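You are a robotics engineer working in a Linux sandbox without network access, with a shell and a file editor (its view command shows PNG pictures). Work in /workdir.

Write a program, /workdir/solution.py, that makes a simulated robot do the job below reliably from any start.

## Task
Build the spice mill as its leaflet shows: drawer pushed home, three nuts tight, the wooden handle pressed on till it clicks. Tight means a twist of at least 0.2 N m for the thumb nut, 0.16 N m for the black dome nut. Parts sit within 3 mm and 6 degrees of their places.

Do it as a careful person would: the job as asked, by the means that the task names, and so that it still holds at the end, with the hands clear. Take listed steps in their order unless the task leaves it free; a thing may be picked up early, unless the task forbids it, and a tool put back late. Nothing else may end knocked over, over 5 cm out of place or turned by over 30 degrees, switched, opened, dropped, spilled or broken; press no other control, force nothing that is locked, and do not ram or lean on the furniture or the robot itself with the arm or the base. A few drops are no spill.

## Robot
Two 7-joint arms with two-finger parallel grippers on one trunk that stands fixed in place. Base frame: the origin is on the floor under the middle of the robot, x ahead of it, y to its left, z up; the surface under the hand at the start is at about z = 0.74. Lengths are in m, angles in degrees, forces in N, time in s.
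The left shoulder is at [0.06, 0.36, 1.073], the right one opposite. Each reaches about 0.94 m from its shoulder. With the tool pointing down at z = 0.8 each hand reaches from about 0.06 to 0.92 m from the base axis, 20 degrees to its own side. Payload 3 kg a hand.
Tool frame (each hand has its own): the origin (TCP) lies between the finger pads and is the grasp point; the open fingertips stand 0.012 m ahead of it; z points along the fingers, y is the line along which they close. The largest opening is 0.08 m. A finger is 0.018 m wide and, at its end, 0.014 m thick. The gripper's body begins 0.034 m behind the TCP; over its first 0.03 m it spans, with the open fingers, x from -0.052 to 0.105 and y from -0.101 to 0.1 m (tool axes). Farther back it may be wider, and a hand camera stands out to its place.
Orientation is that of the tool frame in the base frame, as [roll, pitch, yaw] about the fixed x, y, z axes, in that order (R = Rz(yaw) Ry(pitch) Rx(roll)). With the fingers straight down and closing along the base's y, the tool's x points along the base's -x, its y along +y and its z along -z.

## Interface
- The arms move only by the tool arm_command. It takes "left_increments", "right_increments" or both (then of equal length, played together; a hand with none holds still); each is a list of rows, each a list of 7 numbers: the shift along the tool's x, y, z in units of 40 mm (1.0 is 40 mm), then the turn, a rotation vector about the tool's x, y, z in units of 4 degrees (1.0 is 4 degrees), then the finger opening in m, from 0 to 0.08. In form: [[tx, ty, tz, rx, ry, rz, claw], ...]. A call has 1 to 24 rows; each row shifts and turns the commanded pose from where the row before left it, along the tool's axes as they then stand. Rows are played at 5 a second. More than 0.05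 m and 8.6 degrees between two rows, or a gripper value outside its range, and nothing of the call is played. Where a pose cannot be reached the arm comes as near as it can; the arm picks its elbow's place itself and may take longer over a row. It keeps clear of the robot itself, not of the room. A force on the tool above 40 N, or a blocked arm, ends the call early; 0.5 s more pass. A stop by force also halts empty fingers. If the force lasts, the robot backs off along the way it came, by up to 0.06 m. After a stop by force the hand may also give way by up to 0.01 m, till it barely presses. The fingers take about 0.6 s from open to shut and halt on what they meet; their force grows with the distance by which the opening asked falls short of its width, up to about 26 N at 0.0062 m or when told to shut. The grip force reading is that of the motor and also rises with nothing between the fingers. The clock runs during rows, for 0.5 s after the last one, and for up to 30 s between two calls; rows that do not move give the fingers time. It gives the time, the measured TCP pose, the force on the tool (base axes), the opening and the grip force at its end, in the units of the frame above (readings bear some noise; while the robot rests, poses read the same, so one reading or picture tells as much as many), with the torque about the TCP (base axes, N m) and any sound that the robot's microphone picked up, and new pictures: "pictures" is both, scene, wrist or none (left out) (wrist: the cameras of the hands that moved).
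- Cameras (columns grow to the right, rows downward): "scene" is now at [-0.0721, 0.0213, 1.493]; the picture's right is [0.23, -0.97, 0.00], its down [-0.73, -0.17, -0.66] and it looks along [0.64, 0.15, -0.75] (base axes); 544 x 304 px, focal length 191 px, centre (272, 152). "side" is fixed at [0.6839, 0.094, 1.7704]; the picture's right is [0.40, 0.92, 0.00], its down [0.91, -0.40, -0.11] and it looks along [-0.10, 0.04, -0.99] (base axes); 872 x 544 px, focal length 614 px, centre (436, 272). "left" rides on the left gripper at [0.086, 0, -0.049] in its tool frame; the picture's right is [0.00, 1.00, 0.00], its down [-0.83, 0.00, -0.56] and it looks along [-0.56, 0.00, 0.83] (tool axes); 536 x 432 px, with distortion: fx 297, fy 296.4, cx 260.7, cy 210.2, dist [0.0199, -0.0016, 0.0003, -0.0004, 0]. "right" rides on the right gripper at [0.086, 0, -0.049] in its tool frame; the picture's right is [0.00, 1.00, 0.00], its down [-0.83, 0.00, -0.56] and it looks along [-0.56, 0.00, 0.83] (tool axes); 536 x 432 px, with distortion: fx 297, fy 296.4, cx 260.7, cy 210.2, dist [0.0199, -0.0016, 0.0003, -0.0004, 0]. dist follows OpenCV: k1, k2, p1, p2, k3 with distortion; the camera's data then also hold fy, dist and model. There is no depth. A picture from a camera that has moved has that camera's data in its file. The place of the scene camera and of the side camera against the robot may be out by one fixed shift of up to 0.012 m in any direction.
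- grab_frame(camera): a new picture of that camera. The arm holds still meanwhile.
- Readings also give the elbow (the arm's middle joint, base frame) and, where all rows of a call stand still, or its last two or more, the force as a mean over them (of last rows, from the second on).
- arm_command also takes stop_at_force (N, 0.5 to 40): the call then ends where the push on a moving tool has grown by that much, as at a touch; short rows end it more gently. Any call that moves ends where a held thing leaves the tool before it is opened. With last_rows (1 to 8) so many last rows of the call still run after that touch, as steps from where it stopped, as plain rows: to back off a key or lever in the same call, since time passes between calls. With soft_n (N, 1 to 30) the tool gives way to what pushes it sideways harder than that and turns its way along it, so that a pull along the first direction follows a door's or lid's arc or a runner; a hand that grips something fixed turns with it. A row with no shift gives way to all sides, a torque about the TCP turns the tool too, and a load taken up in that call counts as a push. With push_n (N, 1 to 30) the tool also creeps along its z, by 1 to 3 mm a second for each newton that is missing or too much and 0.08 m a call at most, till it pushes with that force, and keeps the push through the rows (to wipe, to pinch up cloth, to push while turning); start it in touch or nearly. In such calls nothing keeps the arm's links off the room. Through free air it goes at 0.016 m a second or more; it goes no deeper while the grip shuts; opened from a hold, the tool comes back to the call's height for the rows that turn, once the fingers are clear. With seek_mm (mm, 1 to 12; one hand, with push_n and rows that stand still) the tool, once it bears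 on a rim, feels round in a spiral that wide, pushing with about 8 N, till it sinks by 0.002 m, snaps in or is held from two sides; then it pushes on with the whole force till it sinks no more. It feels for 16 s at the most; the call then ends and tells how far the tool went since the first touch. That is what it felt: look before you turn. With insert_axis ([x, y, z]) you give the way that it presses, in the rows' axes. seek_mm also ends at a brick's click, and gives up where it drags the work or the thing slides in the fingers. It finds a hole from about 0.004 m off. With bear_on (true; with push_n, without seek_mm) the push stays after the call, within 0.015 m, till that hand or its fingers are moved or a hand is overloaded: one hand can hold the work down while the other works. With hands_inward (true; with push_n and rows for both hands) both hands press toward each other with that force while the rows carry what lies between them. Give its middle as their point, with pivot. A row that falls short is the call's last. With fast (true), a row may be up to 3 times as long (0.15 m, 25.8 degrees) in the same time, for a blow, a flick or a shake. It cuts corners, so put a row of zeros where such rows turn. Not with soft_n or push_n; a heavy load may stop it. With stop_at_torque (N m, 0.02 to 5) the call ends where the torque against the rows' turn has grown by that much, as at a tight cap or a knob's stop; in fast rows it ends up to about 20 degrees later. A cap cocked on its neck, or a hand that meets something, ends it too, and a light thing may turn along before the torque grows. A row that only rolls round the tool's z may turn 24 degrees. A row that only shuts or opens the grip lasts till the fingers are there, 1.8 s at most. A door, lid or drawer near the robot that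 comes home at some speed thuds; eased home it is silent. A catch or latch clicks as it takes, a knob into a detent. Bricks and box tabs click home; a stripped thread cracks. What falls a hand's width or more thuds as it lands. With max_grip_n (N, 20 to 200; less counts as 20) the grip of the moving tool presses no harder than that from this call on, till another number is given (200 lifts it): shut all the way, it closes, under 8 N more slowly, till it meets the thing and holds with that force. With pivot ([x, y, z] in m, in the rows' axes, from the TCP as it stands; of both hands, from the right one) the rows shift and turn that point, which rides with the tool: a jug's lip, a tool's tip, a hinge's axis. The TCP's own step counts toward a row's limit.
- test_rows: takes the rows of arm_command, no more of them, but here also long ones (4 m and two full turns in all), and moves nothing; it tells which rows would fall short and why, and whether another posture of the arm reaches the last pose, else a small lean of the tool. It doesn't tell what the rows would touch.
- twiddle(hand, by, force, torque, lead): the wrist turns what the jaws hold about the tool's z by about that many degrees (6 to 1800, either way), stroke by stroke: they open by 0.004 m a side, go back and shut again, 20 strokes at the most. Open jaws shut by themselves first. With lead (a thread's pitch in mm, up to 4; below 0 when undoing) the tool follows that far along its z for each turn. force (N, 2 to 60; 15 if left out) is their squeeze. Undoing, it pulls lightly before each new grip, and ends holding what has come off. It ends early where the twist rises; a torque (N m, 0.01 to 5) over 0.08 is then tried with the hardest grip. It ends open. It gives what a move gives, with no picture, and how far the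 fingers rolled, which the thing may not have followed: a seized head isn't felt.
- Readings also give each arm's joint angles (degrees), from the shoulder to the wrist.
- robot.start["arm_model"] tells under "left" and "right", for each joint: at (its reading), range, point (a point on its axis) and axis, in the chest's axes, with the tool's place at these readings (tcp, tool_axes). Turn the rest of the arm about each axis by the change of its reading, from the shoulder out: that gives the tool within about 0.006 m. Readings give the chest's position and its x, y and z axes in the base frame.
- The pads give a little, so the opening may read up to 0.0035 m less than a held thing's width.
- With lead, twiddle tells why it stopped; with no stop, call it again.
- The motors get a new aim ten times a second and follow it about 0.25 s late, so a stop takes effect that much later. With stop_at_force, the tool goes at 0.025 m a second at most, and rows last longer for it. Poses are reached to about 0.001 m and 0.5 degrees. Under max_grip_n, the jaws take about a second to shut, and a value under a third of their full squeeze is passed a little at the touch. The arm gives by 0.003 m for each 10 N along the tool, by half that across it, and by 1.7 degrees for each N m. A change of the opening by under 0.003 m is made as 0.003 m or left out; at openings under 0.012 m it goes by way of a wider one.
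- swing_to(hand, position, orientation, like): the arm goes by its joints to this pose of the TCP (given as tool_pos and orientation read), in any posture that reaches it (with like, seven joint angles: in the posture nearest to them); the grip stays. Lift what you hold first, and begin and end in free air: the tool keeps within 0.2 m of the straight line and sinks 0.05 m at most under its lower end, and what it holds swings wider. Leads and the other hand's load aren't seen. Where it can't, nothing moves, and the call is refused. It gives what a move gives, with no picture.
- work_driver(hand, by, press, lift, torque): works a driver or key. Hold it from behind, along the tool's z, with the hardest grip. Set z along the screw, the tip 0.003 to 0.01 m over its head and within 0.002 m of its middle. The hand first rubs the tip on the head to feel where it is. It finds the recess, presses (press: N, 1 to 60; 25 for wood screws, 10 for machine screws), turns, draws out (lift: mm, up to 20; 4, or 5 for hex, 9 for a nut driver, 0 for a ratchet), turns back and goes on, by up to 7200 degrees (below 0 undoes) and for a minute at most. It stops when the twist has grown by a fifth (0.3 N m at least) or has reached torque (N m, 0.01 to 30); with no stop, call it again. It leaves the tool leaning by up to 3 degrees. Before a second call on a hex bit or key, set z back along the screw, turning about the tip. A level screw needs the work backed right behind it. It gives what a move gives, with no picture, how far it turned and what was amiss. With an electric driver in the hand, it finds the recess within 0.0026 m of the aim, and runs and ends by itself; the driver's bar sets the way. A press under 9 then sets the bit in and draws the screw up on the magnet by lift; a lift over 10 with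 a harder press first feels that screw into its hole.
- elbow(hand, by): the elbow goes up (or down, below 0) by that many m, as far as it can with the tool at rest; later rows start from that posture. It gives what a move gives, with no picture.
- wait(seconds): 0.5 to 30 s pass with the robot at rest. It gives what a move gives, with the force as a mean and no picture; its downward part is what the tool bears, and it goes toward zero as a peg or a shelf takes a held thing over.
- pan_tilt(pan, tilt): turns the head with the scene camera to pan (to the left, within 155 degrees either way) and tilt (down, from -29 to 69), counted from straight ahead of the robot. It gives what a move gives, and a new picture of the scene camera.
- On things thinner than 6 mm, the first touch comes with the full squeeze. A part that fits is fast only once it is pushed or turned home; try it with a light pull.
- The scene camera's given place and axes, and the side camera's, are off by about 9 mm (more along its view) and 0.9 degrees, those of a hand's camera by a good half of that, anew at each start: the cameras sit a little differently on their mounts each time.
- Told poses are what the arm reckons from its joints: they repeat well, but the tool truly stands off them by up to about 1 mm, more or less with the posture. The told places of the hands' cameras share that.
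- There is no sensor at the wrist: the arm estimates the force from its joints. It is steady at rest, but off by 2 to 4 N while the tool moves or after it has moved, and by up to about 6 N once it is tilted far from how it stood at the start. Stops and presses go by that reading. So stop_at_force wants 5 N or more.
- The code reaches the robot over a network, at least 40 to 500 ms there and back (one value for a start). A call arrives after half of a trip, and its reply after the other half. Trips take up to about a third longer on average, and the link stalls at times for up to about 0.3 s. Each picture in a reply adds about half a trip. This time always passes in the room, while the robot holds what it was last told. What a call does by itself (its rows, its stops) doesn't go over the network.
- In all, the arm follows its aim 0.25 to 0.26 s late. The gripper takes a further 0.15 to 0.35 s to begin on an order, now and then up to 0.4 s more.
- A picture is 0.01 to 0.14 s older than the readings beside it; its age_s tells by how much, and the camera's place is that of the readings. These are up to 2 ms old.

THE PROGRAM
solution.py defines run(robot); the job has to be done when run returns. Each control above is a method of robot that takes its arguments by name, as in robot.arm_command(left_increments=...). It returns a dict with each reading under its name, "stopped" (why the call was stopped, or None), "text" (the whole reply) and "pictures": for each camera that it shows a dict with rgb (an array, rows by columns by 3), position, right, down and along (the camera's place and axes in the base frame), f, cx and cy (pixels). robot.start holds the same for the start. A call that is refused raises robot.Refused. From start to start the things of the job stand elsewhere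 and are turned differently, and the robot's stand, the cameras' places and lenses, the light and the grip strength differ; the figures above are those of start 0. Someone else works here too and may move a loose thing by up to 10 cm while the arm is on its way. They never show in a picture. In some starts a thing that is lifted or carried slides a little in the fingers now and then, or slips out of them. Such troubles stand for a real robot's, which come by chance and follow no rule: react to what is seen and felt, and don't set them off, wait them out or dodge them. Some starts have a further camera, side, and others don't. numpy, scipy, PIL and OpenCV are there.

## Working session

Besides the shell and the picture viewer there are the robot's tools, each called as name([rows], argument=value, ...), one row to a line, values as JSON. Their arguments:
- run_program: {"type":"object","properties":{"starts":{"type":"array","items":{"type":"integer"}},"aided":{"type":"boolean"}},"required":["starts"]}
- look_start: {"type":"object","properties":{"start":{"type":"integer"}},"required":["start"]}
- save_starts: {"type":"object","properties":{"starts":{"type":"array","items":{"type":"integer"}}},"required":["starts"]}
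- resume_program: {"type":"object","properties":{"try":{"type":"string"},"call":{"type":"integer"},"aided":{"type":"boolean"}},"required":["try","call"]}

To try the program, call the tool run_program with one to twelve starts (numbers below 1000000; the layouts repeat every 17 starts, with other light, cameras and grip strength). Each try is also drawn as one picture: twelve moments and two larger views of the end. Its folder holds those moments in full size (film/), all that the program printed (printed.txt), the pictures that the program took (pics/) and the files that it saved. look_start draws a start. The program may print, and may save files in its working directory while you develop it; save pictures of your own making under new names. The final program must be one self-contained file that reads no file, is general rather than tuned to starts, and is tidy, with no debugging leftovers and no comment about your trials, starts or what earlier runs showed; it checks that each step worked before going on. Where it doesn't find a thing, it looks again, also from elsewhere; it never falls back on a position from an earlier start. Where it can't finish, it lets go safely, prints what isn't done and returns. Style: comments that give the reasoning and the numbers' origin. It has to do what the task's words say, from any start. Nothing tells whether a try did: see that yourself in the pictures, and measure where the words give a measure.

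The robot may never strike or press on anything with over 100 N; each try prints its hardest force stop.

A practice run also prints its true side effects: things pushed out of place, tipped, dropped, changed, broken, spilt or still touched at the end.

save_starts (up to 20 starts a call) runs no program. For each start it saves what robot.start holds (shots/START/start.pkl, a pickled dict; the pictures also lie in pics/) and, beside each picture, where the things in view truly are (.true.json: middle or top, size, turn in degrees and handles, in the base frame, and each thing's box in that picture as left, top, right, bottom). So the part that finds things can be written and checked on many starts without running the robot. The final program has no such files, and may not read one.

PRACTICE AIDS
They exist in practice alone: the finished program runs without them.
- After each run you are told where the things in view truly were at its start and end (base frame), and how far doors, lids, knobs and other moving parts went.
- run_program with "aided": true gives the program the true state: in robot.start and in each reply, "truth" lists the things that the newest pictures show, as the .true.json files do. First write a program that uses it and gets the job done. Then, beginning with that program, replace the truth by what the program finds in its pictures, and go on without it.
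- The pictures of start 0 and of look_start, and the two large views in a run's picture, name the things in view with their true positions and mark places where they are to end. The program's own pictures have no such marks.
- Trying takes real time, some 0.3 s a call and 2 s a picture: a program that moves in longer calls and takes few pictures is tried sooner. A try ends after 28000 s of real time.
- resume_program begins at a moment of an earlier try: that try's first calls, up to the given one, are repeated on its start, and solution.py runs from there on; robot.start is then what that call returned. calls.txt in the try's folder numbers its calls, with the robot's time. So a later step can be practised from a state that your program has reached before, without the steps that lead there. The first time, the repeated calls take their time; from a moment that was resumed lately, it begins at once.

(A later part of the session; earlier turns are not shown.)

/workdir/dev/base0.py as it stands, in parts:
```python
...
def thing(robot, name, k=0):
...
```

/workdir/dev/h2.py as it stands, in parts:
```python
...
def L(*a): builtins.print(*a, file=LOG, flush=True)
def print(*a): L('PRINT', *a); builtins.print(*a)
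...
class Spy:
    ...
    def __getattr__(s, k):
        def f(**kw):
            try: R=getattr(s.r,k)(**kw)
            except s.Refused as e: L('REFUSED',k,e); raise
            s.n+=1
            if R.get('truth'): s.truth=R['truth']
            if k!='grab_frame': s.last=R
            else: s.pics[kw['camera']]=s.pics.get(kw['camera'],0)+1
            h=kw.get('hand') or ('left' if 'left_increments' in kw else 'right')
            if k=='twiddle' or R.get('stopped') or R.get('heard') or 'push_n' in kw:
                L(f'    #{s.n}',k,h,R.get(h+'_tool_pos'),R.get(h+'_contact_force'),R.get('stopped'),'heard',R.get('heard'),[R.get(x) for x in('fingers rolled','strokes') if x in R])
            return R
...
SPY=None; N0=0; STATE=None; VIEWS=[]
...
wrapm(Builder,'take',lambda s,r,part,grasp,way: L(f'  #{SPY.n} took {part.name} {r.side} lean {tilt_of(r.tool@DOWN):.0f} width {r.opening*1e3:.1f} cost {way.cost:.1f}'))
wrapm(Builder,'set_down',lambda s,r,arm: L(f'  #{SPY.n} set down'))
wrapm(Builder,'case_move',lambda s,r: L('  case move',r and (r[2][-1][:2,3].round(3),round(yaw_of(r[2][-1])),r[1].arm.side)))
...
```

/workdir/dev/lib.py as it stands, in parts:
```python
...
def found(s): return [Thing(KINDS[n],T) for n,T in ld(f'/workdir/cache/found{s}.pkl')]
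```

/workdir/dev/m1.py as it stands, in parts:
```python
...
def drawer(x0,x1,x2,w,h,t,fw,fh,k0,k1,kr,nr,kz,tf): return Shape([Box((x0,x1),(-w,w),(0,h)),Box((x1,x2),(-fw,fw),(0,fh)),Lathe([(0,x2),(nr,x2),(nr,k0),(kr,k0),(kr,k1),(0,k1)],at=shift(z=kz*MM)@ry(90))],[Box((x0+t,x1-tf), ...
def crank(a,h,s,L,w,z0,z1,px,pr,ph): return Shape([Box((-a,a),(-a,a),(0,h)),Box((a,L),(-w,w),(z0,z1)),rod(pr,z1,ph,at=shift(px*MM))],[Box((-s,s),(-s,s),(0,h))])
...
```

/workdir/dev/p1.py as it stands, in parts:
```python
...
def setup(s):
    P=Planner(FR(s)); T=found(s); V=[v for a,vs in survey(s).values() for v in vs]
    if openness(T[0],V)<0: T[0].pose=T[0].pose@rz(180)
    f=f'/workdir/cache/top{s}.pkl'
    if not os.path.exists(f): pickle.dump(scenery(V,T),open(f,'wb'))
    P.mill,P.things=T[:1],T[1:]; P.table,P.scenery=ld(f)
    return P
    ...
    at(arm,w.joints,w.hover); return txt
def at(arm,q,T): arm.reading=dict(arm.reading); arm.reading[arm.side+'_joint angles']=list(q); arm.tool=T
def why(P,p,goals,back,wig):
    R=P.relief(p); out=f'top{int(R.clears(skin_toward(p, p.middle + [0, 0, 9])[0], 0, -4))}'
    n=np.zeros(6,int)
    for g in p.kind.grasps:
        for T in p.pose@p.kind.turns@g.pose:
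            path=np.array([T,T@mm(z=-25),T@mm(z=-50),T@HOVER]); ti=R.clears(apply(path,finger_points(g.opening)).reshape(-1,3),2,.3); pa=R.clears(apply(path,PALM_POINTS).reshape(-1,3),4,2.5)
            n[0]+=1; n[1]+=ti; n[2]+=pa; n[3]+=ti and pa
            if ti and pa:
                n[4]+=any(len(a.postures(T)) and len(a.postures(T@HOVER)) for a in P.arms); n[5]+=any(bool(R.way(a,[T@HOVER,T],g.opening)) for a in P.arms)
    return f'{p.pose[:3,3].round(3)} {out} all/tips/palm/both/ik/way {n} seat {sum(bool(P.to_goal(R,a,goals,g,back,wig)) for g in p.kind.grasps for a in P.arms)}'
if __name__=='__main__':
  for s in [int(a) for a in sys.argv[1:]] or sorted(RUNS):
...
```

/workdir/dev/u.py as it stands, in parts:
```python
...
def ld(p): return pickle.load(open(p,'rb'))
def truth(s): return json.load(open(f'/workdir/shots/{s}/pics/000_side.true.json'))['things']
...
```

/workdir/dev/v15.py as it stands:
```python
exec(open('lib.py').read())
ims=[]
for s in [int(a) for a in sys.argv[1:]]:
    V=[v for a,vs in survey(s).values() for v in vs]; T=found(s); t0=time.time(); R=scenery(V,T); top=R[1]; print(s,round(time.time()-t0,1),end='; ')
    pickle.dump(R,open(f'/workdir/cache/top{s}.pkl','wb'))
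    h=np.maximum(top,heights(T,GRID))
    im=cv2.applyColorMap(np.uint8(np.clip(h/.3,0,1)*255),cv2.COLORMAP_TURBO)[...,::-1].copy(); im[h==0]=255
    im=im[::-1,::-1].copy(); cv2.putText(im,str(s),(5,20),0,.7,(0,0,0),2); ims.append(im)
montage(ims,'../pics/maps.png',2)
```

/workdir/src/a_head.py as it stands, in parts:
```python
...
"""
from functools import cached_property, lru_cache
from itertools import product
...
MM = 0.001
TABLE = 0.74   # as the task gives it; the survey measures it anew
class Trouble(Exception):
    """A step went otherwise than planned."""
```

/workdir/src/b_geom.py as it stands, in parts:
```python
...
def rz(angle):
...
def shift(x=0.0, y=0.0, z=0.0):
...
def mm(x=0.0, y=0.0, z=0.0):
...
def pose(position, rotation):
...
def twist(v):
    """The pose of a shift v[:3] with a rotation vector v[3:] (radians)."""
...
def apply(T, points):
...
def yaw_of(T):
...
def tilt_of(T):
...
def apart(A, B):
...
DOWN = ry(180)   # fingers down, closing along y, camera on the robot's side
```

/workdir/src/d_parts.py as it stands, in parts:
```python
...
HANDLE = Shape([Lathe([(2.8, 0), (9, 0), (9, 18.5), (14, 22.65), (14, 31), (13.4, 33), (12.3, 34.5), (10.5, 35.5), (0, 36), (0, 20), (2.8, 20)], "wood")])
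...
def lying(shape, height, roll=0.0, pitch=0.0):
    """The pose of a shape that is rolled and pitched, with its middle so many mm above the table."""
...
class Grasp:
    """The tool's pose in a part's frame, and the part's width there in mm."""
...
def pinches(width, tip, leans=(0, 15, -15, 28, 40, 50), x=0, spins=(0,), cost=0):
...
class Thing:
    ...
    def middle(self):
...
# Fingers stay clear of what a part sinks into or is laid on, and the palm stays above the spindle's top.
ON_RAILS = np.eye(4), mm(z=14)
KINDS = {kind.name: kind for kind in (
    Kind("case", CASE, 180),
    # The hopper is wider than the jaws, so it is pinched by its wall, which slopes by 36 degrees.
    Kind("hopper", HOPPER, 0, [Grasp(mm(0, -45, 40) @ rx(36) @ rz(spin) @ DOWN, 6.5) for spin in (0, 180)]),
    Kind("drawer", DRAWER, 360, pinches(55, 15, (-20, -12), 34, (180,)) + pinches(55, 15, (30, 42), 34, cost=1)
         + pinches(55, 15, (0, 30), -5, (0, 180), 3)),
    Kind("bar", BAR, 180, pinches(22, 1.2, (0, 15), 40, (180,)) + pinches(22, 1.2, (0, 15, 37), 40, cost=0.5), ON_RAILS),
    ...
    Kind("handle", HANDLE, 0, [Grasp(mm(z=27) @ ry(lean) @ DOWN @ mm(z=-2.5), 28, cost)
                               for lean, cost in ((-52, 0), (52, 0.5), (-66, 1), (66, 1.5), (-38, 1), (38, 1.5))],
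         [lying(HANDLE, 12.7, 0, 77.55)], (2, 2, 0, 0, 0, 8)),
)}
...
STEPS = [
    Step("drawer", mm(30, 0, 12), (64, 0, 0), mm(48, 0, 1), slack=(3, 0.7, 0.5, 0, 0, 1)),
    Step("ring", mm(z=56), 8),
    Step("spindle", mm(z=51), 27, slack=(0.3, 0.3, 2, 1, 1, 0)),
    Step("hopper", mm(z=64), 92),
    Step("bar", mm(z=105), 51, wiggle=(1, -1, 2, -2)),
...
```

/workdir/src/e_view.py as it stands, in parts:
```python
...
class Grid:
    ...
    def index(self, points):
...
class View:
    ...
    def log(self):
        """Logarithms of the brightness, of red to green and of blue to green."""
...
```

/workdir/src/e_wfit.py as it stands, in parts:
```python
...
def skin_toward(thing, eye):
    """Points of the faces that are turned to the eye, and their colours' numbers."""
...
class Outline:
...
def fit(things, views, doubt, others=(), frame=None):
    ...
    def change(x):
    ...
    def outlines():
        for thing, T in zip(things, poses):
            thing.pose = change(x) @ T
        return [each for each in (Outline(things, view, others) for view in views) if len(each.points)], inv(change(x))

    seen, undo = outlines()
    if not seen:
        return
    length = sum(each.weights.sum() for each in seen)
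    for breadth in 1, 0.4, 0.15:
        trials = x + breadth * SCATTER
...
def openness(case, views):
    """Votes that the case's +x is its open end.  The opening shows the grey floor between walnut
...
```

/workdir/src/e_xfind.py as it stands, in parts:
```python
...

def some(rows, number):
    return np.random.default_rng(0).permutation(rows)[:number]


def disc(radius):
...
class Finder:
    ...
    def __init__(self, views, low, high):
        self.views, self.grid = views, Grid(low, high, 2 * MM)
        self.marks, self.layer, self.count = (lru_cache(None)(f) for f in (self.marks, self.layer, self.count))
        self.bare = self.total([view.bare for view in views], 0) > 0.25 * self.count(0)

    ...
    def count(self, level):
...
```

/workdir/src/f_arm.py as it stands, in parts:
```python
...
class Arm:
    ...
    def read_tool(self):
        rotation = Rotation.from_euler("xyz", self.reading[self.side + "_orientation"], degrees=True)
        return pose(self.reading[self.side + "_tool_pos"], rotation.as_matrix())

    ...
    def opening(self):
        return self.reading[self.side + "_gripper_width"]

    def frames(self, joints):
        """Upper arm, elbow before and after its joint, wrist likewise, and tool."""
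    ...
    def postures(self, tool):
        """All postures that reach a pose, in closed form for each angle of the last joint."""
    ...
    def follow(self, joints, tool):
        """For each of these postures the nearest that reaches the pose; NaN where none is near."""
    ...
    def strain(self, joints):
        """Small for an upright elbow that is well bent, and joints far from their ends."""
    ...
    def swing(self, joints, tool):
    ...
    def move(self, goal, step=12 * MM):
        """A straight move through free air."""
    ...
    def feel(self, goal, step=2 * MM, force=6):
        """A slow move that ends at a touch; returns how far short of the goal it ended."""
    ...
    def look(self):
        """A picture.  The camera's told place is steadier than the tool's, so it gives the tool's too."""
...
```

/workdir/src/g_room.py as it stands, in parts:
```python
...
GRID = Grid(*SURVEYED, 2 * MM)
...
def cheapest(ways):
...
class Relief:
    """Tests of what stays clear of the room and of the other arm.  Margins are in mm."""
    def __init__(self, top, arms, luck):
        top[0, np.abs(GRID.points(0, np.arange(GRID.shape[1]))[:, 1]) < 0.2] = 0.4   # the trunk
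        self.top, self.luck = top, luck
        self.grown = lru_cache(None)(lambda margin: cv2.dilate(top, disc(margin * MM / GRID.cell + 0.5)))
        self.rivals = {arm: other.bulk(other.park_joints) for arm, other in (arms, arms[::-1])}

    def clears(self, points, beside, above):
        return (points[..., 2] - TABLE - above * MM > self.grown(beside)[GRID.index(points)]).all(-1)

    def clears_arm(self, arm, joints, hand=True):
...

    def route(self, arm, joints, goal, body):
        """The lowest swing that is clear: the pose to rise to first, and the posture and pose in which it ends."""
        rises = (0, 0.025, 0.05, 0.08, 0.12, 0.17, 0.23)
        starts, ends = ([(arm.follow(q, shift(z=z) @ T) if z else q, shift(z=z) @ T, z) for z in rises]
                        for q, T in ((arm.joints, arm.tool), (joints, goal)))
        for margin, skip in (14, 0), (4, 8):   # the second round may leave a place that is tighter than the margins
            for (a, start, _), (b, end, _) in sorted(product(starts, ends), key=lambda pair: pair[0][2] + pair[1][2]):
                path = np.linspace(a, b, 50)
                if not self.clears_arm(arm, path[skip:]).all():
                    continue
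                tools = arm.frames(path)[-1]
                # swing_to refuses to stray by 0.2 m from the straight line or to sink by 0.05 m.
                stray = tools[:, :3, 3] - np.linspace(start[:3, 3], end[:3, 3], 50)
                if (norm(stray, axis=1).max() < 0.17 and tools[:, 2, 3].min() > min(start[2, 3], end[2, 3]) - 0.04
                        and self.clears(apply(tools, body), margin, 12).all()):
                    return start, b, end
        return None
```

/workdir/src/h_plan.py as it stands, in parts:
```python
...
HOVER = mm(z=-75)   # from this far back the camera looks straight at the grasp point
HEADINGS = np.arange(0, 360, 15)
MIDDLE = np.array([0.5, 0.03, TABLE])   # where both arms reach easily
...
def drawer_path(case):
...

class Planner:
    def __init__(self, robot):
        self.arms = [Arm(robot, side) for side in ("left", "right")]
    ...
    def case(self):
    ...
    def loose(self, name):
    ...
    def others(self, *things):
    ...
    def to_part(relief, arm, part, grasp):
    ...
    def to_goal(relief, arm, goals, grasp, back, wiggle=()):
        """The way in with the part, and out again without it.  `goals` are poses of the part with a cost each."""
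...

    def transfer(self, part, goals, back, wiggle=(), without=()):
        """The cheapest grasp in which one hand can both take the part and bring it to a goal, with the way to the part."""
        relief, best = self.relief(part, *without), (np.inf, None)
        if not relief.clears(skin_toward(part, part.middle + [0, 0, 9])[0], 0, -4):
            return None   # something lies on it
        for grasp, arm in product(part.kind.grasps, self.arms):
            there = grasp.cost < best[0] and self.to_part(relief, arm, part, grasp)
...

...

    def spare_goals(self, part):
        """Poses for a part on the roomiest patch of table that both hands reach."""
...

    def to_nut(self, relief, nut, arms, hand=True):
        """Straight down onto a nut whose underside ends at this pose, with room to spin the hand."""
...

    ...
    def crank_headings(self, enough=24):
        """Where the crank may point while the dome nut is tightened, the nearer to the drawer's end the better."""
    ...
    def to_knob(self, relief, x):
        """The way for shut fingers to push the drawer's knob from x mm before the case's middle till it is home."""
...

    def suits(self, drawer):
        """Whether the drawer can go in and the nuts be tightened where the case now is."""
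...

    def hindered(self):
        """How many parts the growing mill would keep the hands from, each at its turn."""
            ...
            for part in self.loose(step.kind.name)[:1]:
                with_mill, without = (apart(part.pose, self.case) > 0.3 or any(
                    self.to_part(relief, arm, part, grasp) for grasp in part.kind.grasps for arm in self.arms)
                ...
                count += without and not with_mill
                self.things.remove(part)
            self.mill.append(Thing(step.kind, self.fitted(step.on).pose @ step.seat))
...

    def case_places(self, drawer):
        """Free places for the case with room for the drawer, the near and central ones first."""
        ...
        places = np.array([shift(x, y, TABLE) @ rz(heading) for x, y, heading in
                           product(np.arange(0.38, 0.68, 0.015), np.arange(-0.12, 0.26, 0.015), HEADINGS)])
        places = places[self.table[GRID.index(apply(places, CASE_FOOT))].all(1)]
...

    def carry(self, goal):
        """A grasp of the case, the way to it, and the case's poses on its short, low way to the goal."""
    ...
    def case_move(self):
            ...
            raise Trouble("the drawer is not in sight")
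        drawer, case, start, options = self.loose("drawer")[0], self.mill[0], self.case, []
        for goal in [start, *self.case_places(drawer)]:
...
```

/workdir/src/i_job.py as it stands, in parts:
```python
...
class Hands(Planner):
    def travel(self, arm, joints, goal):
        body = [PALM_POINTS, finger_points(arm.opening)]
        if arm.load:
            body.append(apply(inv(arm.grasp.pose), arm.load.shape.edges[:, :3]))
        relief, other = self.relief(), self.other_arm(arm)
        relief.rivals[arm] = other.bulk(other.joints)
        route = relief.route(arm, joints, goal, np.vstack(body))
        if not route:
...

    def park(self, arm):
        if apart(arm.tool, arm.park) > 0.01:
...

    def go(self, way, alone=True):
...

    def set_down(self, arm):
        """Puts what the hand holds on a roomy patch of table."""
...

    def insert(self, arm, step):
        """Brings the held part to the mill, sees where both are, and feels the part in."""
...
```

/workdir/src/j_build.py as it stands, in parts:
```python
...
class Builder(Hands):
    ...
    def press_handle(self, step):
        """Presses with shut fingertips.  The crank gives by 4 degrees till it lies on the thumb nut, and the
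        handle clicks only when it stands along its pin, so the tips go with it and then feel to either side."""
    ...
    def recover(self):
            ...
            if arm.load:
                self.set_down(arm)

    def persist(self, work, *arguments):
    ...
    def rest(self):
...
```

View /workdir/pics/x.png

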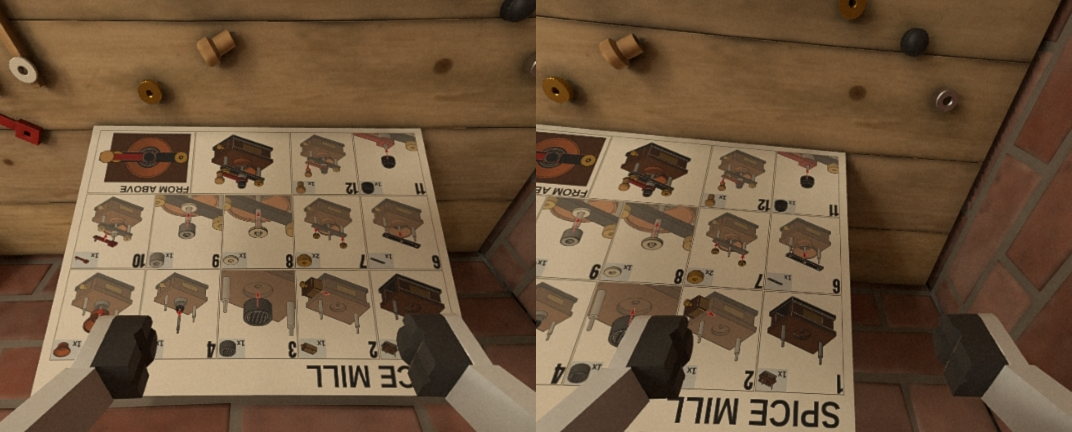

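```bash
cd /workdir && python - <<'EOF'
def sub(f,a,b,n=1):
    s=open(f).read(); assert s.count(a)>=1,(f,a); open(f,'w').write(s.replace(a,b,n))
def cut(f,a,b,new):
    s=open(f).read(); i=s.index(a); j=s.index(b,i) if b else len(s); open(f,'w').write(s[:i]+new+s[j:])
# memo without a reference cycle
sub('src/a_head.py','from functools import cached_property, lru_cache','from functools import cached_property, lru_cache, wraps')
sub('src/e_xfind.py','''def some(rows''','''def remembered(method):
    """Keeps a method's results for as long as its object lives."""
    @wraps(method)
    def recall(self, *key):
        memory = vars(self).setdefault(method.__name__ + "_memory", {})
        if key not in memory:
            memory[key] = method(self, *key)
        return memory[key]
    return recall


def some(rows''')
sub('src/e_xfind.py','''        self.marks, self.layer, self.count = (lru_cache(None)(f) for f in (self.marks, self.layer, self.count))
''','')
for n in ('marks','count','layer'): sub('src/e_xfind.py',f'    def {n}(self',f'    @remembered\n    def {n}(self')
sub('src/g_room.py','''        self.grown = lru_cache(None)(lambda margin: cv2.dilate(top, disc(margin * MM / GRID.cell + 0.5)))
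''','')
sub('src/g_room.py','''    def clears(self''','''    @remembered
    def grown(self, margin):
        return cv2.dilate(self.top, disc(margin * MM / GRID.cell + 0.5))

    def clears(self''')
cut('src/g_room.py','    def route(self',None,'''    def swings(self, arm, a, b, body, wary):
        """Whether the swing between two postures is clear.  Unless wary, it may leave a place tighter than the margins."""
        path = np.linspace(a, b, 50)
        if not self.clears_arm(arm, path[0 if wary else 8:]).all():
            return False
        tools = arm.frames(path)[-1]
        at = tools[:, :3, 3]
        # swing_to refuses to stray by 0.2 m from the straight line or to sink by 0.05 m.
        return (norm(at - np.linspace(at[0], at[-1], 50), axis=1).max() < 0.17 and at[:, 2].min() > at[[0, -1], 2].min() - 0.04
                and self.clears(apply(tools, body), 14 if wary else 4, 12).all())

    def route(self, arm, joints, goal, body):
        """The lowest clear way to a posture: a pose to rise to, and the postures and poses to swing through."""
        starts, ends = ([(q, T)] + [(arm.follow(q, shift(z=z) @ T), shift(z=z) @ T) for z in (0.025, 0.05, 0.08, 0.12, 0.17, 0.23)]
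                        for q, T in ((arm.joints, arm.tool), (joints, goal)))
        for wary in True, False:
            for (a, start), (b, end) in sorted(product(starts, ends), key=lambda pair: pair[0][1][2, 3] + pair[1][1][2, 3]):
                if self.swings(arm, a, b, body, wary):
                    return start, [(b, end), (joints, goal)]
            for z, x, y, heading in product((1.03, 1.15), (0.45, 0.3), (0.15, 0.36, -0.05), (0, 90, -90, 180)):
                stop = shift(x, y * arm.outward, z) @ rz(heading) @ DOWN
                q = min(arm.postures(stop), key=lambda q: arm.strain(q) + norm(q - (arm.joints + joints) / 2) / 100, default=None)
                start = q is not None and next((T for a, T in starts if self.swings(arm, a, q, body, wary)), False)
                end = start is not False and next(((b, T) for b, T in ends if self.swings(arm, b, q, body, wary)), False)
                if end:
                    return start, [(q, stop), end, (joints, goal)]
        raise Trouble(f"the {arm.side} arm finds no clear way")
''')
cut('src/i_job.py','        route = relief.route(','    def park(','''        start, stops = relief.route(arm, joints, goal, np.vstack(body))
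        if apart(start, arm.tool) > MM:
            arm.move(start)
        for k, (posture, tool) in enumerate(stops):
            if not k or tool is not stops[k - 1][1]:
                arm.swing(posture, tool)

''')
cut('src/h_plan.py','    def spare_goals(','    def to_nut(','''    def spare_places(self, part):
        """Roomy patches of table that both hands reach, away from the mill; for each, the part's poses there."""
        free = np.uint8(self.table & (self.relief().top == 0))
        free[GRID.index(drawer_path(self.case))] = 0
        room = cv2.distanceTransform(free, cv2.DIST_L2, 5) * GRID.cell - part.shape.radius
        points = GRID.points(*np.indices(GRID.shape))
        merit = (np.minimum(room, 0.05) + np.minimum(norm(points - self.case[:3, 3], axis=2), 0.18) / 2
                 - 0.6 * norm(points - MIDDLE, axis=2) ** 2 - (room < 0.01))
        while merit.max() > 0:
            spot = points[np.unravel_index(np.argmax(merit), GRID.shape)]
            merit[norm(points - spot, axis=2) < 0.07] = 0
            yield shift(*spot) @ rz(HEADINGS[::2]) @ part.kind.rests[0]

    def can_take(self, part, *without):
        relief = self.relief(part, *without)
        return uncovered(relief, part) and any(self.to_part(relief, arm, part, grasp) for grasp in part.kind.grasps for arm in self.arms)

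''')
sub('src/h_plan.py','''    def transfer(self, part, goals, back, wiggle=(), without=()):''','''    def transfer(self, part, goals, back, wiggle=()):''')
sub('src/h_plan.py','''self.relief(part, *without), (np.inf, None)
        if not relief.clears(skin_toward(part, part.middle + [0, 0, 9])[0], 0, -4):
            return None   # something lies on it
''','''self.relief(part), (np.inf, None)
        if not uncovered(relief, part):
            return None
''')
sub('src/h_plan.py','''class Planner:''','''def uncovered(relief, part):
    return relief.clears(skin_toward(part, part.middle + [0, 0, 9])[0], 0, -4)


class Planner:''')
cut('src/h_plan.py','                with_mill, without =','                self.things.remove(part)','''                count += apart(part.pose, self.case) < 0.3 and not self.can_take(part) and self.can_take(part, *self.mill)
''')
sub('src/h_plan.py','HEADINGS = np','LIFT = np.array([0, 0, 0.01])\nHEADINGS = np')
cut('src/i_job.py','    def set_down(','    def insert(','''    def set_down(self, arm, places):
        """Puts what the hand holds on the table, at the first of the places that it can reach."""
        part, relief = arm.load, self.relief()
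        way = next(filter(None, (self.to_goal(relief, arm, [(T, 0) for T in poses], arm.grasp, LIFT) for poses in places)), None)
        self.go(way)
        arm.feel(mm(z=-1) @ way.tool)
        part.pose = way.tool @ inv(arm.grasp.pose)
        self.things.append(part)
        self.let_go(arm)
        if not self.measure([part], [arm.look()], (3, 3, 0, 0, 0, part.kind.doubt[5])):
            raise Trouble(f"the {part.name} is not where it was put")

    def set_aside(self, part, helps=lambda: True):
        """Moves a part to a place where that helps, if there is one; returns whether it did."""
        start = part.pose
        for poses in self.spare_places(part) if self.can_take(part) else ():
            goals = []
            for part.pose in poses:
                goals += [(part.pose, 0)] if helps() else []
            part.pose = start
            plan = self.transfer(part, goals, LIFT)
            if plan:
                self.set_down(self.take(part, *plan), [[T for T, _ in goals]])
                return True
        return False

    def fetch(self, step):
        """Takes a part of the step's kind.  One that no hand can bring straight to the mill
        is first put down where a hand can, and parts that are in the way are set aside."""
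        for _ in range(4):
            parts, (goals, back) = self.loose(step.kind.name), self.goals(step)
            for part in parts:
                plan = self.transfer(part, goals, back, step.wiggle)
                if plan:
                    return self.take(part, *plan)
            if not parts:
                # Only the crank is long and light enough to lie on a small part and hide it.
                any(self.set_aside(crank) for crank in self.loose("crank") if crank.middle[2] > TABLE + 14 * MM)
                raise Trouble(f"no {step.kind.name} is in sight")
            near = sorted((thing for thing in self.things if thing.kind.grasps and thing is not part),
                          key=lambda thing: apart(thing.pose, part.pose))[:3]
            if not (self.set_aside(part, lambda: self.transfer(part, goals, back, step.wiggle))
                    or any(self.set_aside(thing, lambda: self.can_take(part)) for thing in near
                           if not self.can_take(part) and self.can_take(part, thing))):
                break
        raise Trouble(f"no hand can get at the {step.kind.name}")

''')
sub('src/j_build.py','''            if arm.load:
                self.set_down(arm)

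    def persist''','''            if arm.load:
                self.set_down(arm, self.spare_places(arm.load))

    def persist''')
sub('src/j_build.py','''                    self.set_down(arm)
''','''                    self.set_down(arm, self.spare_places(arm.load))
''')
# a crank that is nearly flat on the table is flat
sub('src/e_wfit.py','''    for thing, T in zip(things, poses):
        thing.pose = change(x) @ T


CONV''','''    for thing, T in zip(things, poses):
        thing.pose = change(x) @ T
    first = things[0]
    if tilt_of(first.pose) < 8 and first.middle[2] - first.shape.middle[2] < TABLE + 2.5 * MM and len(things) == 1:
        # What is all but flat on the table is flat.
        first.pose = shift(*first.middle[:2], TABLE) @ rz(yaw_of(first.pose)) @ shift(*-first.shape.middle[:2])


CONV''')
sub('dev/h2.py',"lambda s,r,arm: L(f'  #{SPY.n} set down')","lambda s,r,*a: L(f'  #{SPY.n} set down')")
EOF
cat > dev/sim.py <<'EOF'
# kinematics-only dry run of the Builder:  python sim.py [-v] starts...
ONLY='abcdefghij'
exec(open('lib.py').read())
VERB='-v' in sys.argv
class Fake:
    Refused=KeyError
    def __init__(s,k):
        s.start=start(k%17); s.R=dict(s.start); s.R['stopped']=None; s.K={h:Arm(s,h) for h in('left','right')}; s.T={h:s.K[h].tool for h in s.K}; s.hold={h:0 for h in s.K}; s.log=[]; s.swings=0; s.high=0
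    def put(s,h,T,q=None):
        K=s.K[h]; old=np.array(s.R[h+'_joint angles'])
        if q is None: q=K.follow(old,T)
        if not np.isfinite(q).all():
            if not s.log or s.log[-1]!='edge': s.log.append('edge')
            q=old
        s.T[h]=T; s.R=dict(s.R); s.R[h+'_joint angles']=list(q); s.R[h+'_tool_pos']=list(T[:3,3]); s.R[h+'_orientation']=list(Rotation.from_matrix(T[:3,:3]).as_euler('xyz',degrees=True)); s.R['stopped']=None; s.R['heard']=None
    def swing_to(s,hand,position,orientation,like):
        s.swings+=1; s.put(hand,pose(position,Rotation.from_euler('xyz',orientation,degrees=True).as_matrix()),np.array(like)); return s.R
    def arm_command(s,**k):
        h='left' if 'left_increments' in k else 'right'; T=s.T[h]
        for r in k[h+'_increments']:
            assert norm(r[:3])*.04<=.05 and norm(r[3:6])*4<=8.6,r
            T=T@twist(np.r_[np.array(r[:3])*.04,np.radians(r[3:6])*4])
        s.put(h,T); c=r[6]; w=s.hold[h]
        s.R[h+'_gripper_width']=(min(c,-w) if w<0 else max(c,w))
        if 'push_n' in k: s.R['heard']='snap'
        return s.R
    def twiddle(s,hand,**k): s.put(hand,mm(z=-5.6)@s.T[hand]); s.R['stopped']='the twist rose'; return s.R
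def fit(*a,**k): pass
Arm.look=lambda s: None
class Dry(Builder):
    def survey(s):
        if s.mill:
            if len([t for t in s.others() if t.name=='nut'])<2 and not any(c.middle[2]>TABLE+.014 for c in s.loose('crank')):
                s.things+=[Thing(KINDS['nut'],shift(*t['centre'][:2],TABLE)) for t in truth(S) if t['name']=='thumb nut' and all(norm(n.middle[:2]-t['centre'][:2])>.02 for n in NUTS)]
            return
        T,s.table,s.scenery=LAYOUT; s.mill,s.things=T[:1],T[1:]
    def measure(s,*a,**k): return True
    def take(s,part,grasp,way):
        F.hold[way.arm.side]=0; g=Arm.grip
        def grip(a,o):
            if o==0: F.hold[a.side]=grasp.width-MM
            return g(a,o)
        Arm.grip=grip
        try: r=super().take(part,grasp,way)
        finally: Arm.grip=g
        if VERB or way.cost>5: F.log.append(f'{part.name}:{r.side[0]}{tilt_of(r.tool@DOWN):.0f}/{way.cost:.1f}')
        return r
    def let_go(s,arm): F.hold[arm.side]=0; Hands.let_go(arm)
    def set_down(s,arm,places): p=arm.load; super().set_down(arm,places); F.log.append(f'ASIDE {p.name} {p.pose[:2,3].round(2)}')
    def settle_case(s):
        F.hold={h:-.015 for h in F.hold}; T=s.case
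        try: super().settle_case()
        finally: F.hold={h:0 for h in F.hold}
        if s.case is not T: F.log.append(f'case {T[:2,3].round(2)} {yaw_of(T):.0f} -> {s.case[:2,3].round(2)} {yaw_of(s.case):.0f}')
    def aim_crank(s,step):
        F.log.append(f'az{s.crank_heading:.0f}'); F.hold={h:.0245 for h in F.hold}
        try: super().aim_crank(step)
        finally: F.hold={h:0 for h in F.hold}
_route=Relief.route
def route(s,arm,*a):
    r=_route(s,arm,*a)
    if len(r[1])>2: F.log.append('via')
    if arm.load: F.high=max(F.high,r[0][2,3],*(T[2,3] for q,T in r[1]))
    return r
Relief.route=route
def layout(s):
    T=found(s); f=f'/workdir/cache/flip{s}.pkl'
    if not os.path.exists(f): pickle.dump(openness(T[0],[v for a,vs in survey(s).values() for v in vs])<0,open(f,'wb'))
    if ld(f): T[0].pose=T[0].pose@rz(180)
    for t in T:
        if tilt_of(t.pose)<8 and t.middle[2]-t.shape.middle[2]<TABLE+.0025: t.pose=shift(*t.middle[:2],TABLE)@rz(yaw_of(t.pose))@shift(*-t.shape.middle[:2])
    return (T,*ld(f'/workdir/cache/top{s}.pkl'))
def dry(s,lay,tag=None):
    global F,S,LAYOUT,NUTS,B,print
    S=s; LAYOUT=lay; NUTS=[Thing(t.kind,t.pose) for t in lay[0] if t.name=='nut']; F=Fake(s); B=Dry(F); t0=time.time(); left=list(STEPS)
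    import builtins; print=lambda t: F.log.append('!'+t.split('failed: ')[-1]) if not F.log or F.log[-1]!='!'+t.split('failed: ')[-1] else 0
    if B.persist(B.settle_case):
        while left and B.persist(B.build,left[0]): left.pop(0)
    B.rest(); print=builtins.print
    print(tag or s,'OK' if not left else 'FAIL '+left[0].kind.name,f'{time.time()-t0:.0f}s h{F.high-TABLE:.2f}','; '.join(F.log),flush=True)
    return not left
ATTEMPTS=2
if __name__=='__main__':
    for s in [int(a) for a in sys.argv[1:] if a!='-v']: dry(s,layout(s))
EOF
cd dev; export OMP_NUM_THREADS=1 OPENBLAS_NUM_THREADS=1; python sim.py 0 1 2 3 4 5 6 7 8 > /tmp/a.txt 2>&1 & python sim.py 9 10 11 12 13 14 15 16 > /tmp/b.txt 2>&1; wait; cat /tmp/a.txt /tmp/b.txt
```

```text
0 FAIL crank 13s h0.27 case [0.58 0.08] -80 -> [0.55 0.06] -90; ASIDE drawer [0.37 0.03]; !no hand can get at the crank.
1 FAIL handle 16s h0.25 case [0.51 0.05] 15 -> [0.53 0.04] 45; ASIDE drawer [0.38 0.15]; az30; !no hand can get at the handle.
2 OK 13s h0.29 case [0.48 0.23] -69 -> [0.53 0.08] -75; via; az30
3 FAIL crank 12s h0.26 ASIDE drawer [0.32 0.07]; !no hand can get at the crank.
4 FAIL drawer 8s h0.17 ASIDE drawer [0.34 0.13]; !the right arm finds no clear way.; ASIDE drawer [0.34 0.13]; !the right arm finds no clear way.; ASIDE drawer [0.34 0.13]
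5 FAIL handle 23s h0.26 case [ 0.51 -0.02] 1 -> [ 0.5  -0.03] 0; via; az-45; !no hand can get at the handle.
6 FAIL drawer 3s h-0.74 case [0.55 0.09] 6 -> [0.52 0.08] 0; !no hand can get at the drawer.
7 OK 17s h0.29 case [0.73 0.12] -13 -> [0.43 0.  ] -15; ASIDE drawer [0.42 0.24]; via; via; az45
8 FAIL handle 23s h0.26 case [0.6  0.12] -86 -> [0.4  0.15] -90; via; az105; edge; !the right arm finds no clear way.; !The right arm stays where it is: the right arm finds no clear way.
9 OK 16s h0.29 case [0.62 0.1 ] -115 -> [0.52 0.03] -120; ASIDE drawer [0.34 0.1 ]; via; az45
10 FAIL crank 10s h0.27 case [0.58 0.18] -96 -> [0.52 0.08] -90; !no hand can get at the crank.
11 OK 25s h0.27 case [0.55 0.23] 20 -> [0.43 0.14] 75; ASIDE drawer [ 0.4  -0.11]; edge; az-30
12 FAIL handle 16s h0.29 case [0.49 0.13] 59 -> [0.5  0.06] 60; ASIDE drawer [0.36 0.17]; drawer:l20/6.2; via; az-120; edge; !no hand can get at the handle.; !The left arm stays where it is: the left arm finds no clear way.
13 OK 14s h0.29 ASIDE drawer [0.61 0.06]; via; az-30
14 OK 17s h0.33 case [0.63 0.18] 0 -> [0.43 0.1 ] 75; ASIDE drawer [ 0.35 -0.17]; via; az-45
15 OK 16s h0.33 case [0.46 0.09] -95 -> [0.47 0.06] -90; ASIDE crank [0.67 0.14]; !no nut is in sight.; az45
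16 FAIL drawer 3s h-0.74 !there is no place for the case with room for the drawer.
```

```bash
cd /workdir/dev; cat > s1.py <<'EOF'
exec(open('sim.py').read().split("if __name__")[0])
ATTEMPTS=1
_r=Relief.route
def route(s,arm,joints,goal,body):
    try: return _r(s,arm,joints,goal,body)
    except Trouble:
        import builtins
        for nm,q,T in (('from',arm.joints,arm.tool),('to',joints,goal)):
            builtins.print(nm,q.round(),T[:3,3].round(3),'tilt',round(tilt_of(T@DOWN)),'fk err',round(apart(arm.frames(q)[-1],T)*1e3))
            for z in (0,.025,.05,.08,.12,.17,.23):
                a=arm.follow(q,shift(z=z)@T) if z else q
                builtins.print('   ',z,'NaN' if not np.isfinite(a).all() else (int(s.clears_arm(arm,a[None])[0]),int(s.clears_arm(arm,a[None],False)[0]),int(s.clears(apply(shift(z=z)@T,body),4,12))),end='')
            builtins.print()
        raise KeyboardInterrupt
Relief.route=route
for s in map(int,sys.argv[1:]):
    try: dry(s,layout(s))
    except KeyboardInterrupt: pass
EOF
python s1.py 4 8 12
```

```text
from [  52.   42.   10.   98.   -7.   60. -175.] [0.353 0.155 0.789] tilt 20 fk err 0
    0 (1, 1, 1)    0.025 (1, 1, 1)    0.05 (1, 1, 1)    0.08 (1, 1, 1)    0.12 (1, 1, 1)    0.17 (1, 1, 1)    0.23 (1, 1, 1)
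to [  38.   19.    3.  146.  118.    7. -137.] [ 0.391 -0.143  0.782] tilt 20 fk err 0
    0 (1, 1, 1)    0.025 (1, 1, 1)    0.05 (1, 1, 1)    0.08 NaN    0.12 NaN    0.17 NaN    0.23 NaN
from [ 31.  27.  27. 114. -17.  44. -37.] [0.395 0.15  0.966] tilt 0 fk err 75
    0 (1, 1, 1)    0.025 NaN    0.05 NaN    0.08 NaN    0.12 NaN    0.17 NaN    0.23 NaN
to [ 40.  30.   7. 115. -34.  53. -39.] [0.481 0.006 0.825] tilt 26 fk err 0
    0 (1, 1, 1)    0.025 (1, 1, 1)    0.05 (1, 1, 1)    0.08 (1, 1, 1)    0.12 (1, 1, 1)    0.17 (1, 1, 1)    0.23 (1, 1, 1)
from [ 11.  15.  23. 131. -10.  36. -19.] [0.5   0.06  0.966] tilt 0 fk err 75
    0 (1, 1, 1)    0.025 NaN    0.05 NaN    0.08 NaN    0.12 NaN    0.17 NaN    0.23 NaN
to [ -1. -61.   1. 155.   1.  86.  -1.] [0.3  0.36 1.15] tilt 0 fk err 0
    0 (1, 1, 1)    0.025 (1, 1, 1)    0.05 (1, 1, 1)    0.08 (1, 1, 1)    0.12 (1, 1, 1)    0.17 (1, 1, 1)    0.23 (1, 1, 1)
```

```bash
cd /workdir/dev; python p5.py 16 12 | sed 's/np.float64//g'; python v15.py 16 12 10 5 >/dev/null;  python -c "
import cv2;i=cv2.imread('../pics/maps.png');cv2.imwrite('../pics/maps.png',cv2.resize(i,None,fx=.8,fy=.8,interpolation=cv2.INTER_AREA))"
```

```text
[0.63 0.22] 96 corridor True knob False transfer False nuts [1, 0, 1, 1] crank [((60.0), (9.6)), ((105.0), (5.4)), ((150.0), (4.8))]
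[0.59 0.18] 90 corridor True knob True transfer True nuts [1, 0, 1, 1] crank [((45.0), (3.4)), ((60.0), (5.9)), ((120.0), (5.6))]
[0.64 0.18] 90 corridor True knob True transfer True nuts [1, 0, 1, 1] crank [((45.0), (4.7)), ((60.0), (6.4)), ((90.0), (6.3))]
[0.61 0.22] 90 corridor True knob False transfer False nuts [1, 0, 1, 1] crank [((120.0), (5.4)), ((150.0), (6.0)), ((-150.0), (4.6))]
[0.61 0.18] 135 corridor False knob True transfer False nuts [1, 1, 1, 1] crank [((0.0), (2.8)), ((15.0), (4.8)), ((45.0), (4.5))]
[0.62 0.18] 60 corridor False knob True transfer True nuts [1, 0, 1, 1] crank [((75.0), (4.2)), ((90.0), (6.2)), ((120.0), (6.0))]
[0.65 0.22] 90 corridor True knob False transfer False nuts [1, 0, 1, 1] crank [((75.0), (9.1)), ((90.0), (8.7)), ((120.0), (5.6))]
[0.61 0.22] 60 corridor True knob False transfer True nuts [1, 0, 1, 1] crank [((-120.0), (4.1)), ((-135.0), (3.8)), ((150.0), (5.9))]
[0.58 0.21] 150 corridor True knob False transfer True nuts [1, 1, 1, 1] crank [((60.0), (4.3)), ((90.0), (5.2)), ((105.0), (3.8))]
[0.62 0.18] 165 corridor True knob False transfer False nuts [1, 1, 1, 0] crank [((15.0), (4.2)), ((-15.0), (5.0)), ((30.0), (4.2))]
[0.65 0.21] 150 corridor False knob True transfer True nuts [1, 0, 1, 0] crank [((15.0), (8.5)), ((30.0), (7.9)), ((45.0), (4.8))]
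[0.56 0.24] 45 corridor True knob True transfer True nuts [1, 0, 1, 1] crank [((-105.0), (3.2)), ((-120.0), (3.8)), ((-135.0), (4.1))]
[0.65 0.24] 60 corridor True knob False transfer False nuts [1, 0, 1, 1] crank [((105.0), (9.3)), ((120.0), (9.3)), ((-135.0), (3.6))]
```

View /workdir/pics/maps.png

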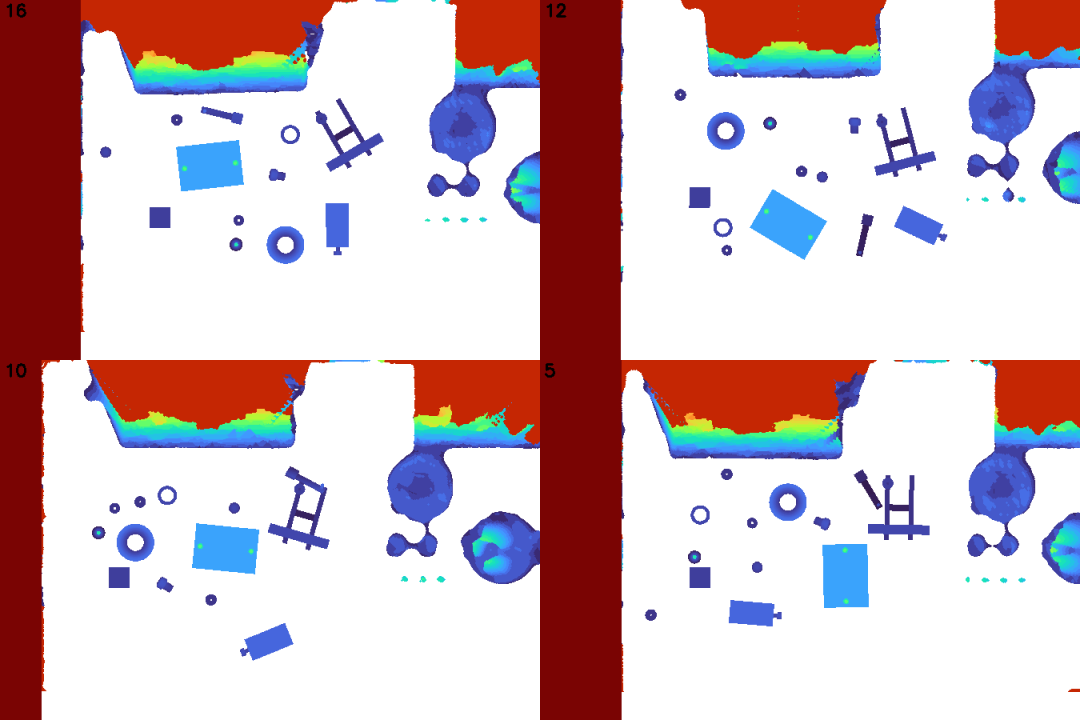

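```bash
cd /workdir && cat > dev/ed.py <<'EOF'
import os
os.chdir('/workdir')
def sub(f,a,b,n=1):
    s=open(f).read(); assert s.count(a)>=1,(f,a); open(f,'w').write(s.replace(a,b,n))
def cut(f,a,b,new):
    s=open(f).read(); i=s.index(a); j=s.index(b,i) if b else len(s); open(f,'w').write(s[:i]+new+s[j:])
EOF
python - <<'EOF'
exec(open('/workdir/dev/ed.py').read())
f='src/h_plan.py'
cut(f,'    def suits(','    def hindered(','''    def awkwardness(self, drawer):
        """A cost for building the mill where the case now is; infinite if the drawer or the hands lack room."""
        if not self.relief(drawer, self.mill[0]).clears(drawer_path(self.case), 8, 4):
            return np.inf
        relief, (goals, back) = self.relief(drawer), self.goals(STEPS[0])
        ways = [self.to_knob(relief, 143), *(self.to_nut(relief, self.case @ mm(x, 0, 113), self.arms) for x in (64, -64)),
                cheapest(self.to_goal(relief, arm, goals, grasp, back) for grasp in drawer.kind.grasps for arm in self.arms)]
        headings = self.crank_headings(4) if all(ways) else []
        if len(headings) < 2:
            return np.inf
        return sum(way.cost for way in ways) + min(cost for _, cost in headings) + 2 * (not self.transfer(drawer, goals, back))

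''')
cut(f,'        drawer, case, start, options =',None,'''        drawer, case, start, best = self.loose("drawer")[0], self.mill[0], self.case, (np.inf, None)
        for goal in [start, *self.case_places(drawer)]:
            case.pose = goal
            cost = (goal is not start) * (4 + apart(goal, start) / 0.1) + self.awkwardness(drawer)
            cost += 10 * self.hindered() if cost < best[0] else 0
            case.pose = start
            move = None if goal is start or cost >= best[0] else self.carry(goal)
            if cost < best[0] and (move or goal is start):
                best = cost, move
        if best[0] == np.inf:
            raise Trouble("there is no place for the case with room for the drawer")
        return best[1]
''')
sub(f,'np.arange(0.38, 0.68, 0.015), np.arange(-0.12, 0.26, 0.015)','np.arange(0.36, 0.7, 0.015), np.arange(-0.18, 0.32, 0.015)')
sub(f,'''            yield shift(*spot) @ rz(HEADINGS[::2]) @ part.kind.rests[0]
''','''            yield shift(*spot) @ rz(HEADINGS[::2]) @ part.kind.rests[0]
''')
f='src/g_room.py'
sub(f,'''        starts, ends = ([(q, T)] + [(arm.follow(q, shift(z=z) @ T), shift(z=z) @ T) for z in (0.025, 0.05, 0.08, 0.12, 0.17, 0.23)]
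                        for q, T in ((arm.joints, arm.tool), (joints, goal)))
''','''        starts, ends = [(arm.joints, arm.tool)], [(joints, goal)]
        for stops, z in product((starts, ends), (0.025, 0.025, 0.03, 0.04, 0.05, 0.06)):
            q, T = stops[-1]
            stops.append((arm.follow(q, shift(z=z) @ T), shift(z=z) @ T))
        ends[1:] = [(q, T) for q, T in ends[1:] if self.swings(arm, joints, q, body, False)]
''')
sub(f,'14 if wary else 4, 12).all())','*((14, 12) if wary else (3, 3))).all())')
f='src/d_parts.py'
sub(f,'''         + pinches(55, 15, (0, 30), -5, (0, 180), 3)),''','''         + pinches(55, 15, (0, 30), -5, (0, 180), 3) + pinches(10, 24, (0, 25), 39.5, (90, 270), 4)),''')
sub(f,'''for lean, cost in ((-52, 0), (52, 0.5), (-66, 1), (66, 1.5), (-38, 1), (38, 1.5))],
''','''for lean, cost in ((-52, 0), (52, 0.5), (-66, 1), (66, 1.5), (-38, 1), (38, 1.5), (-78, 3), (78, 3), (-105, 4), (105, 4))]
         + [Grasp(inv(HANDLE_LIES) @ grasp.pose, 36, grasp.cost) for grasp in pinches(36, 2, (0, 25), 0, (90, 270), 6)],
''')
sub(f,'[lying(HANDLE, 12.7, 0, 77.55)]','[HANDLE_LIES]')
sub(f,'ON_RAILS = np','HANDLE_LIES = lying(HANDLE, 12.7, 0, 77.55)\nON_RAILS = np')
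sub('dev/sim.py','''np.radians(r[3:6])*4])
        s.put(h,T); c''','''np.radians(r[3:6])*4]); s.put(h,T)
        c''')
sub('dev/sim.py','''    def let_go(''','''    def fetch(s,step):
        try: return super().fetch(step)
        except Trouble:
            if s.loose(step.kind.name) and not s.failures: F.log.append(why(s,s.loose(step.kind.name)[0],*s.goals(step),step.wiggle))
            raise
    def let_go(''')
s=open('dev/p1.py').read(); sub('dev/sim.py','def fit(',s[s.index('def why('):s.index("if __name__")]+'def fit(')
EOF
cat > dev/simall.sh <<'EOF'
#!/bin/sh
cd /workdir/dev; export OMP_NUM_THREADS=1 OPENBLAS_NUM_THREADS=1; python sim.py 0 1 2 3 4 5 6 7 8 > /tmp/a.txt 2>&1 & python sim.py 9 10 11 12 13 14 15 16 > /tmp/b.txt 2>&1; wait; cat /tmp/a.txt /tmp/b.txt
EOF
chmod +x dev/simall.sh; dev/simall.sh
```

```text
0 FAIL crank 55s h0.23 case [0.58 0.08] -80 -> [0.57 0.12] -45; [ 0.79  -0.104  0.748] top1 all/tips/palm/both/ik/way [22  0  0  0  0  0] seat 44; !no hand can get at the crank.
1 OK 63s h0.29 case [0.51 0.05] 15 -> [0.57 0.05] 45; ASIDE drawer [0.4  0.13]; via; drawer:l20/5.7; via; az30; ASIDE handle [0.38 0.03]
2 OK 54s h0.29 case [0.48 0.23] -69 -> [0.5  0.18] 45; via; edge; az30; edge
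3 FAIL crank 62s h0.26 ASIDE drawer [0.32 0.07]; [ 0.812 -0.06   0.748] top1 all/tips/palm/both/ik/way [22 10  6  6  0  0] seat 44; !no hand can get at the crank.
4 OK 53s h0.29 edge; ASIDE drawer [0.34 0.13]; via; az60
5 OK 57s h0.32 case [ 0.51 -0.02] 1 -> [0.5  0.03] 60; drawer:l20/6.0; via; az-105; via; ASIDE handle [ 0.53 -0.13]
6 OK 54s h0.26 case [0.55 0.09] 6 -> [0.44 0.09] 45; ASIDE drawer [ 0.39 -0.12]; az30; via; edge
7 OK 54s h0.26 case [0.73 0.12] -13 -> [0.4  0.06] 60; az-30
8 OK 57s h0.32 case [0.6  0.12] -86 -> [0.57 0.09] -150; via; via; az-90; ASIDE handle [0.4  0.09]; via
9 OK 53s h0.32 case [0.62 0.1 ] -115 -> [0.59 0.11] -90; az30
10 FAIL crank 59s h0.29 case [0.58 0.18] -96 -> [0.59 0.23] -105; [0.763 0.02  0.748] top1 all/tips/palm/both/ik/way [22  6  0  0  0  0] seat 39; !no hand can get at the crank.
11 OK 50s h0.29 case [0.55 0.23] 20 -> [0.5  0.24] 60; az-120
12 OK 47s h0.29 case [0.49 0.13] 59 -> [0.45 0.12] -45; via; az75
13 OK 55s h0.26 ASIDE drawer [0.61 0.06]; edge; az-30
14 OK 51s h0.29 case [0.63 0.18] 0 -> [0.65 0.17] -90; ASIDE drawer [0.38 0.13]; via; via; az-30
15 OK 56s h0.27 case [0.46 0.09] -95 -> [0.45 0.06] -60; ASIDE crank [0.65 0.12]; !no nut is in sight.; via; edge; via; az30
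16 OK 43s h0.26 case [0.63 0.22] 96 -> [0.6  0.29] -105; ASIDE crank [ 0.45 -0.04]; !no nut is in sight.; az30
```

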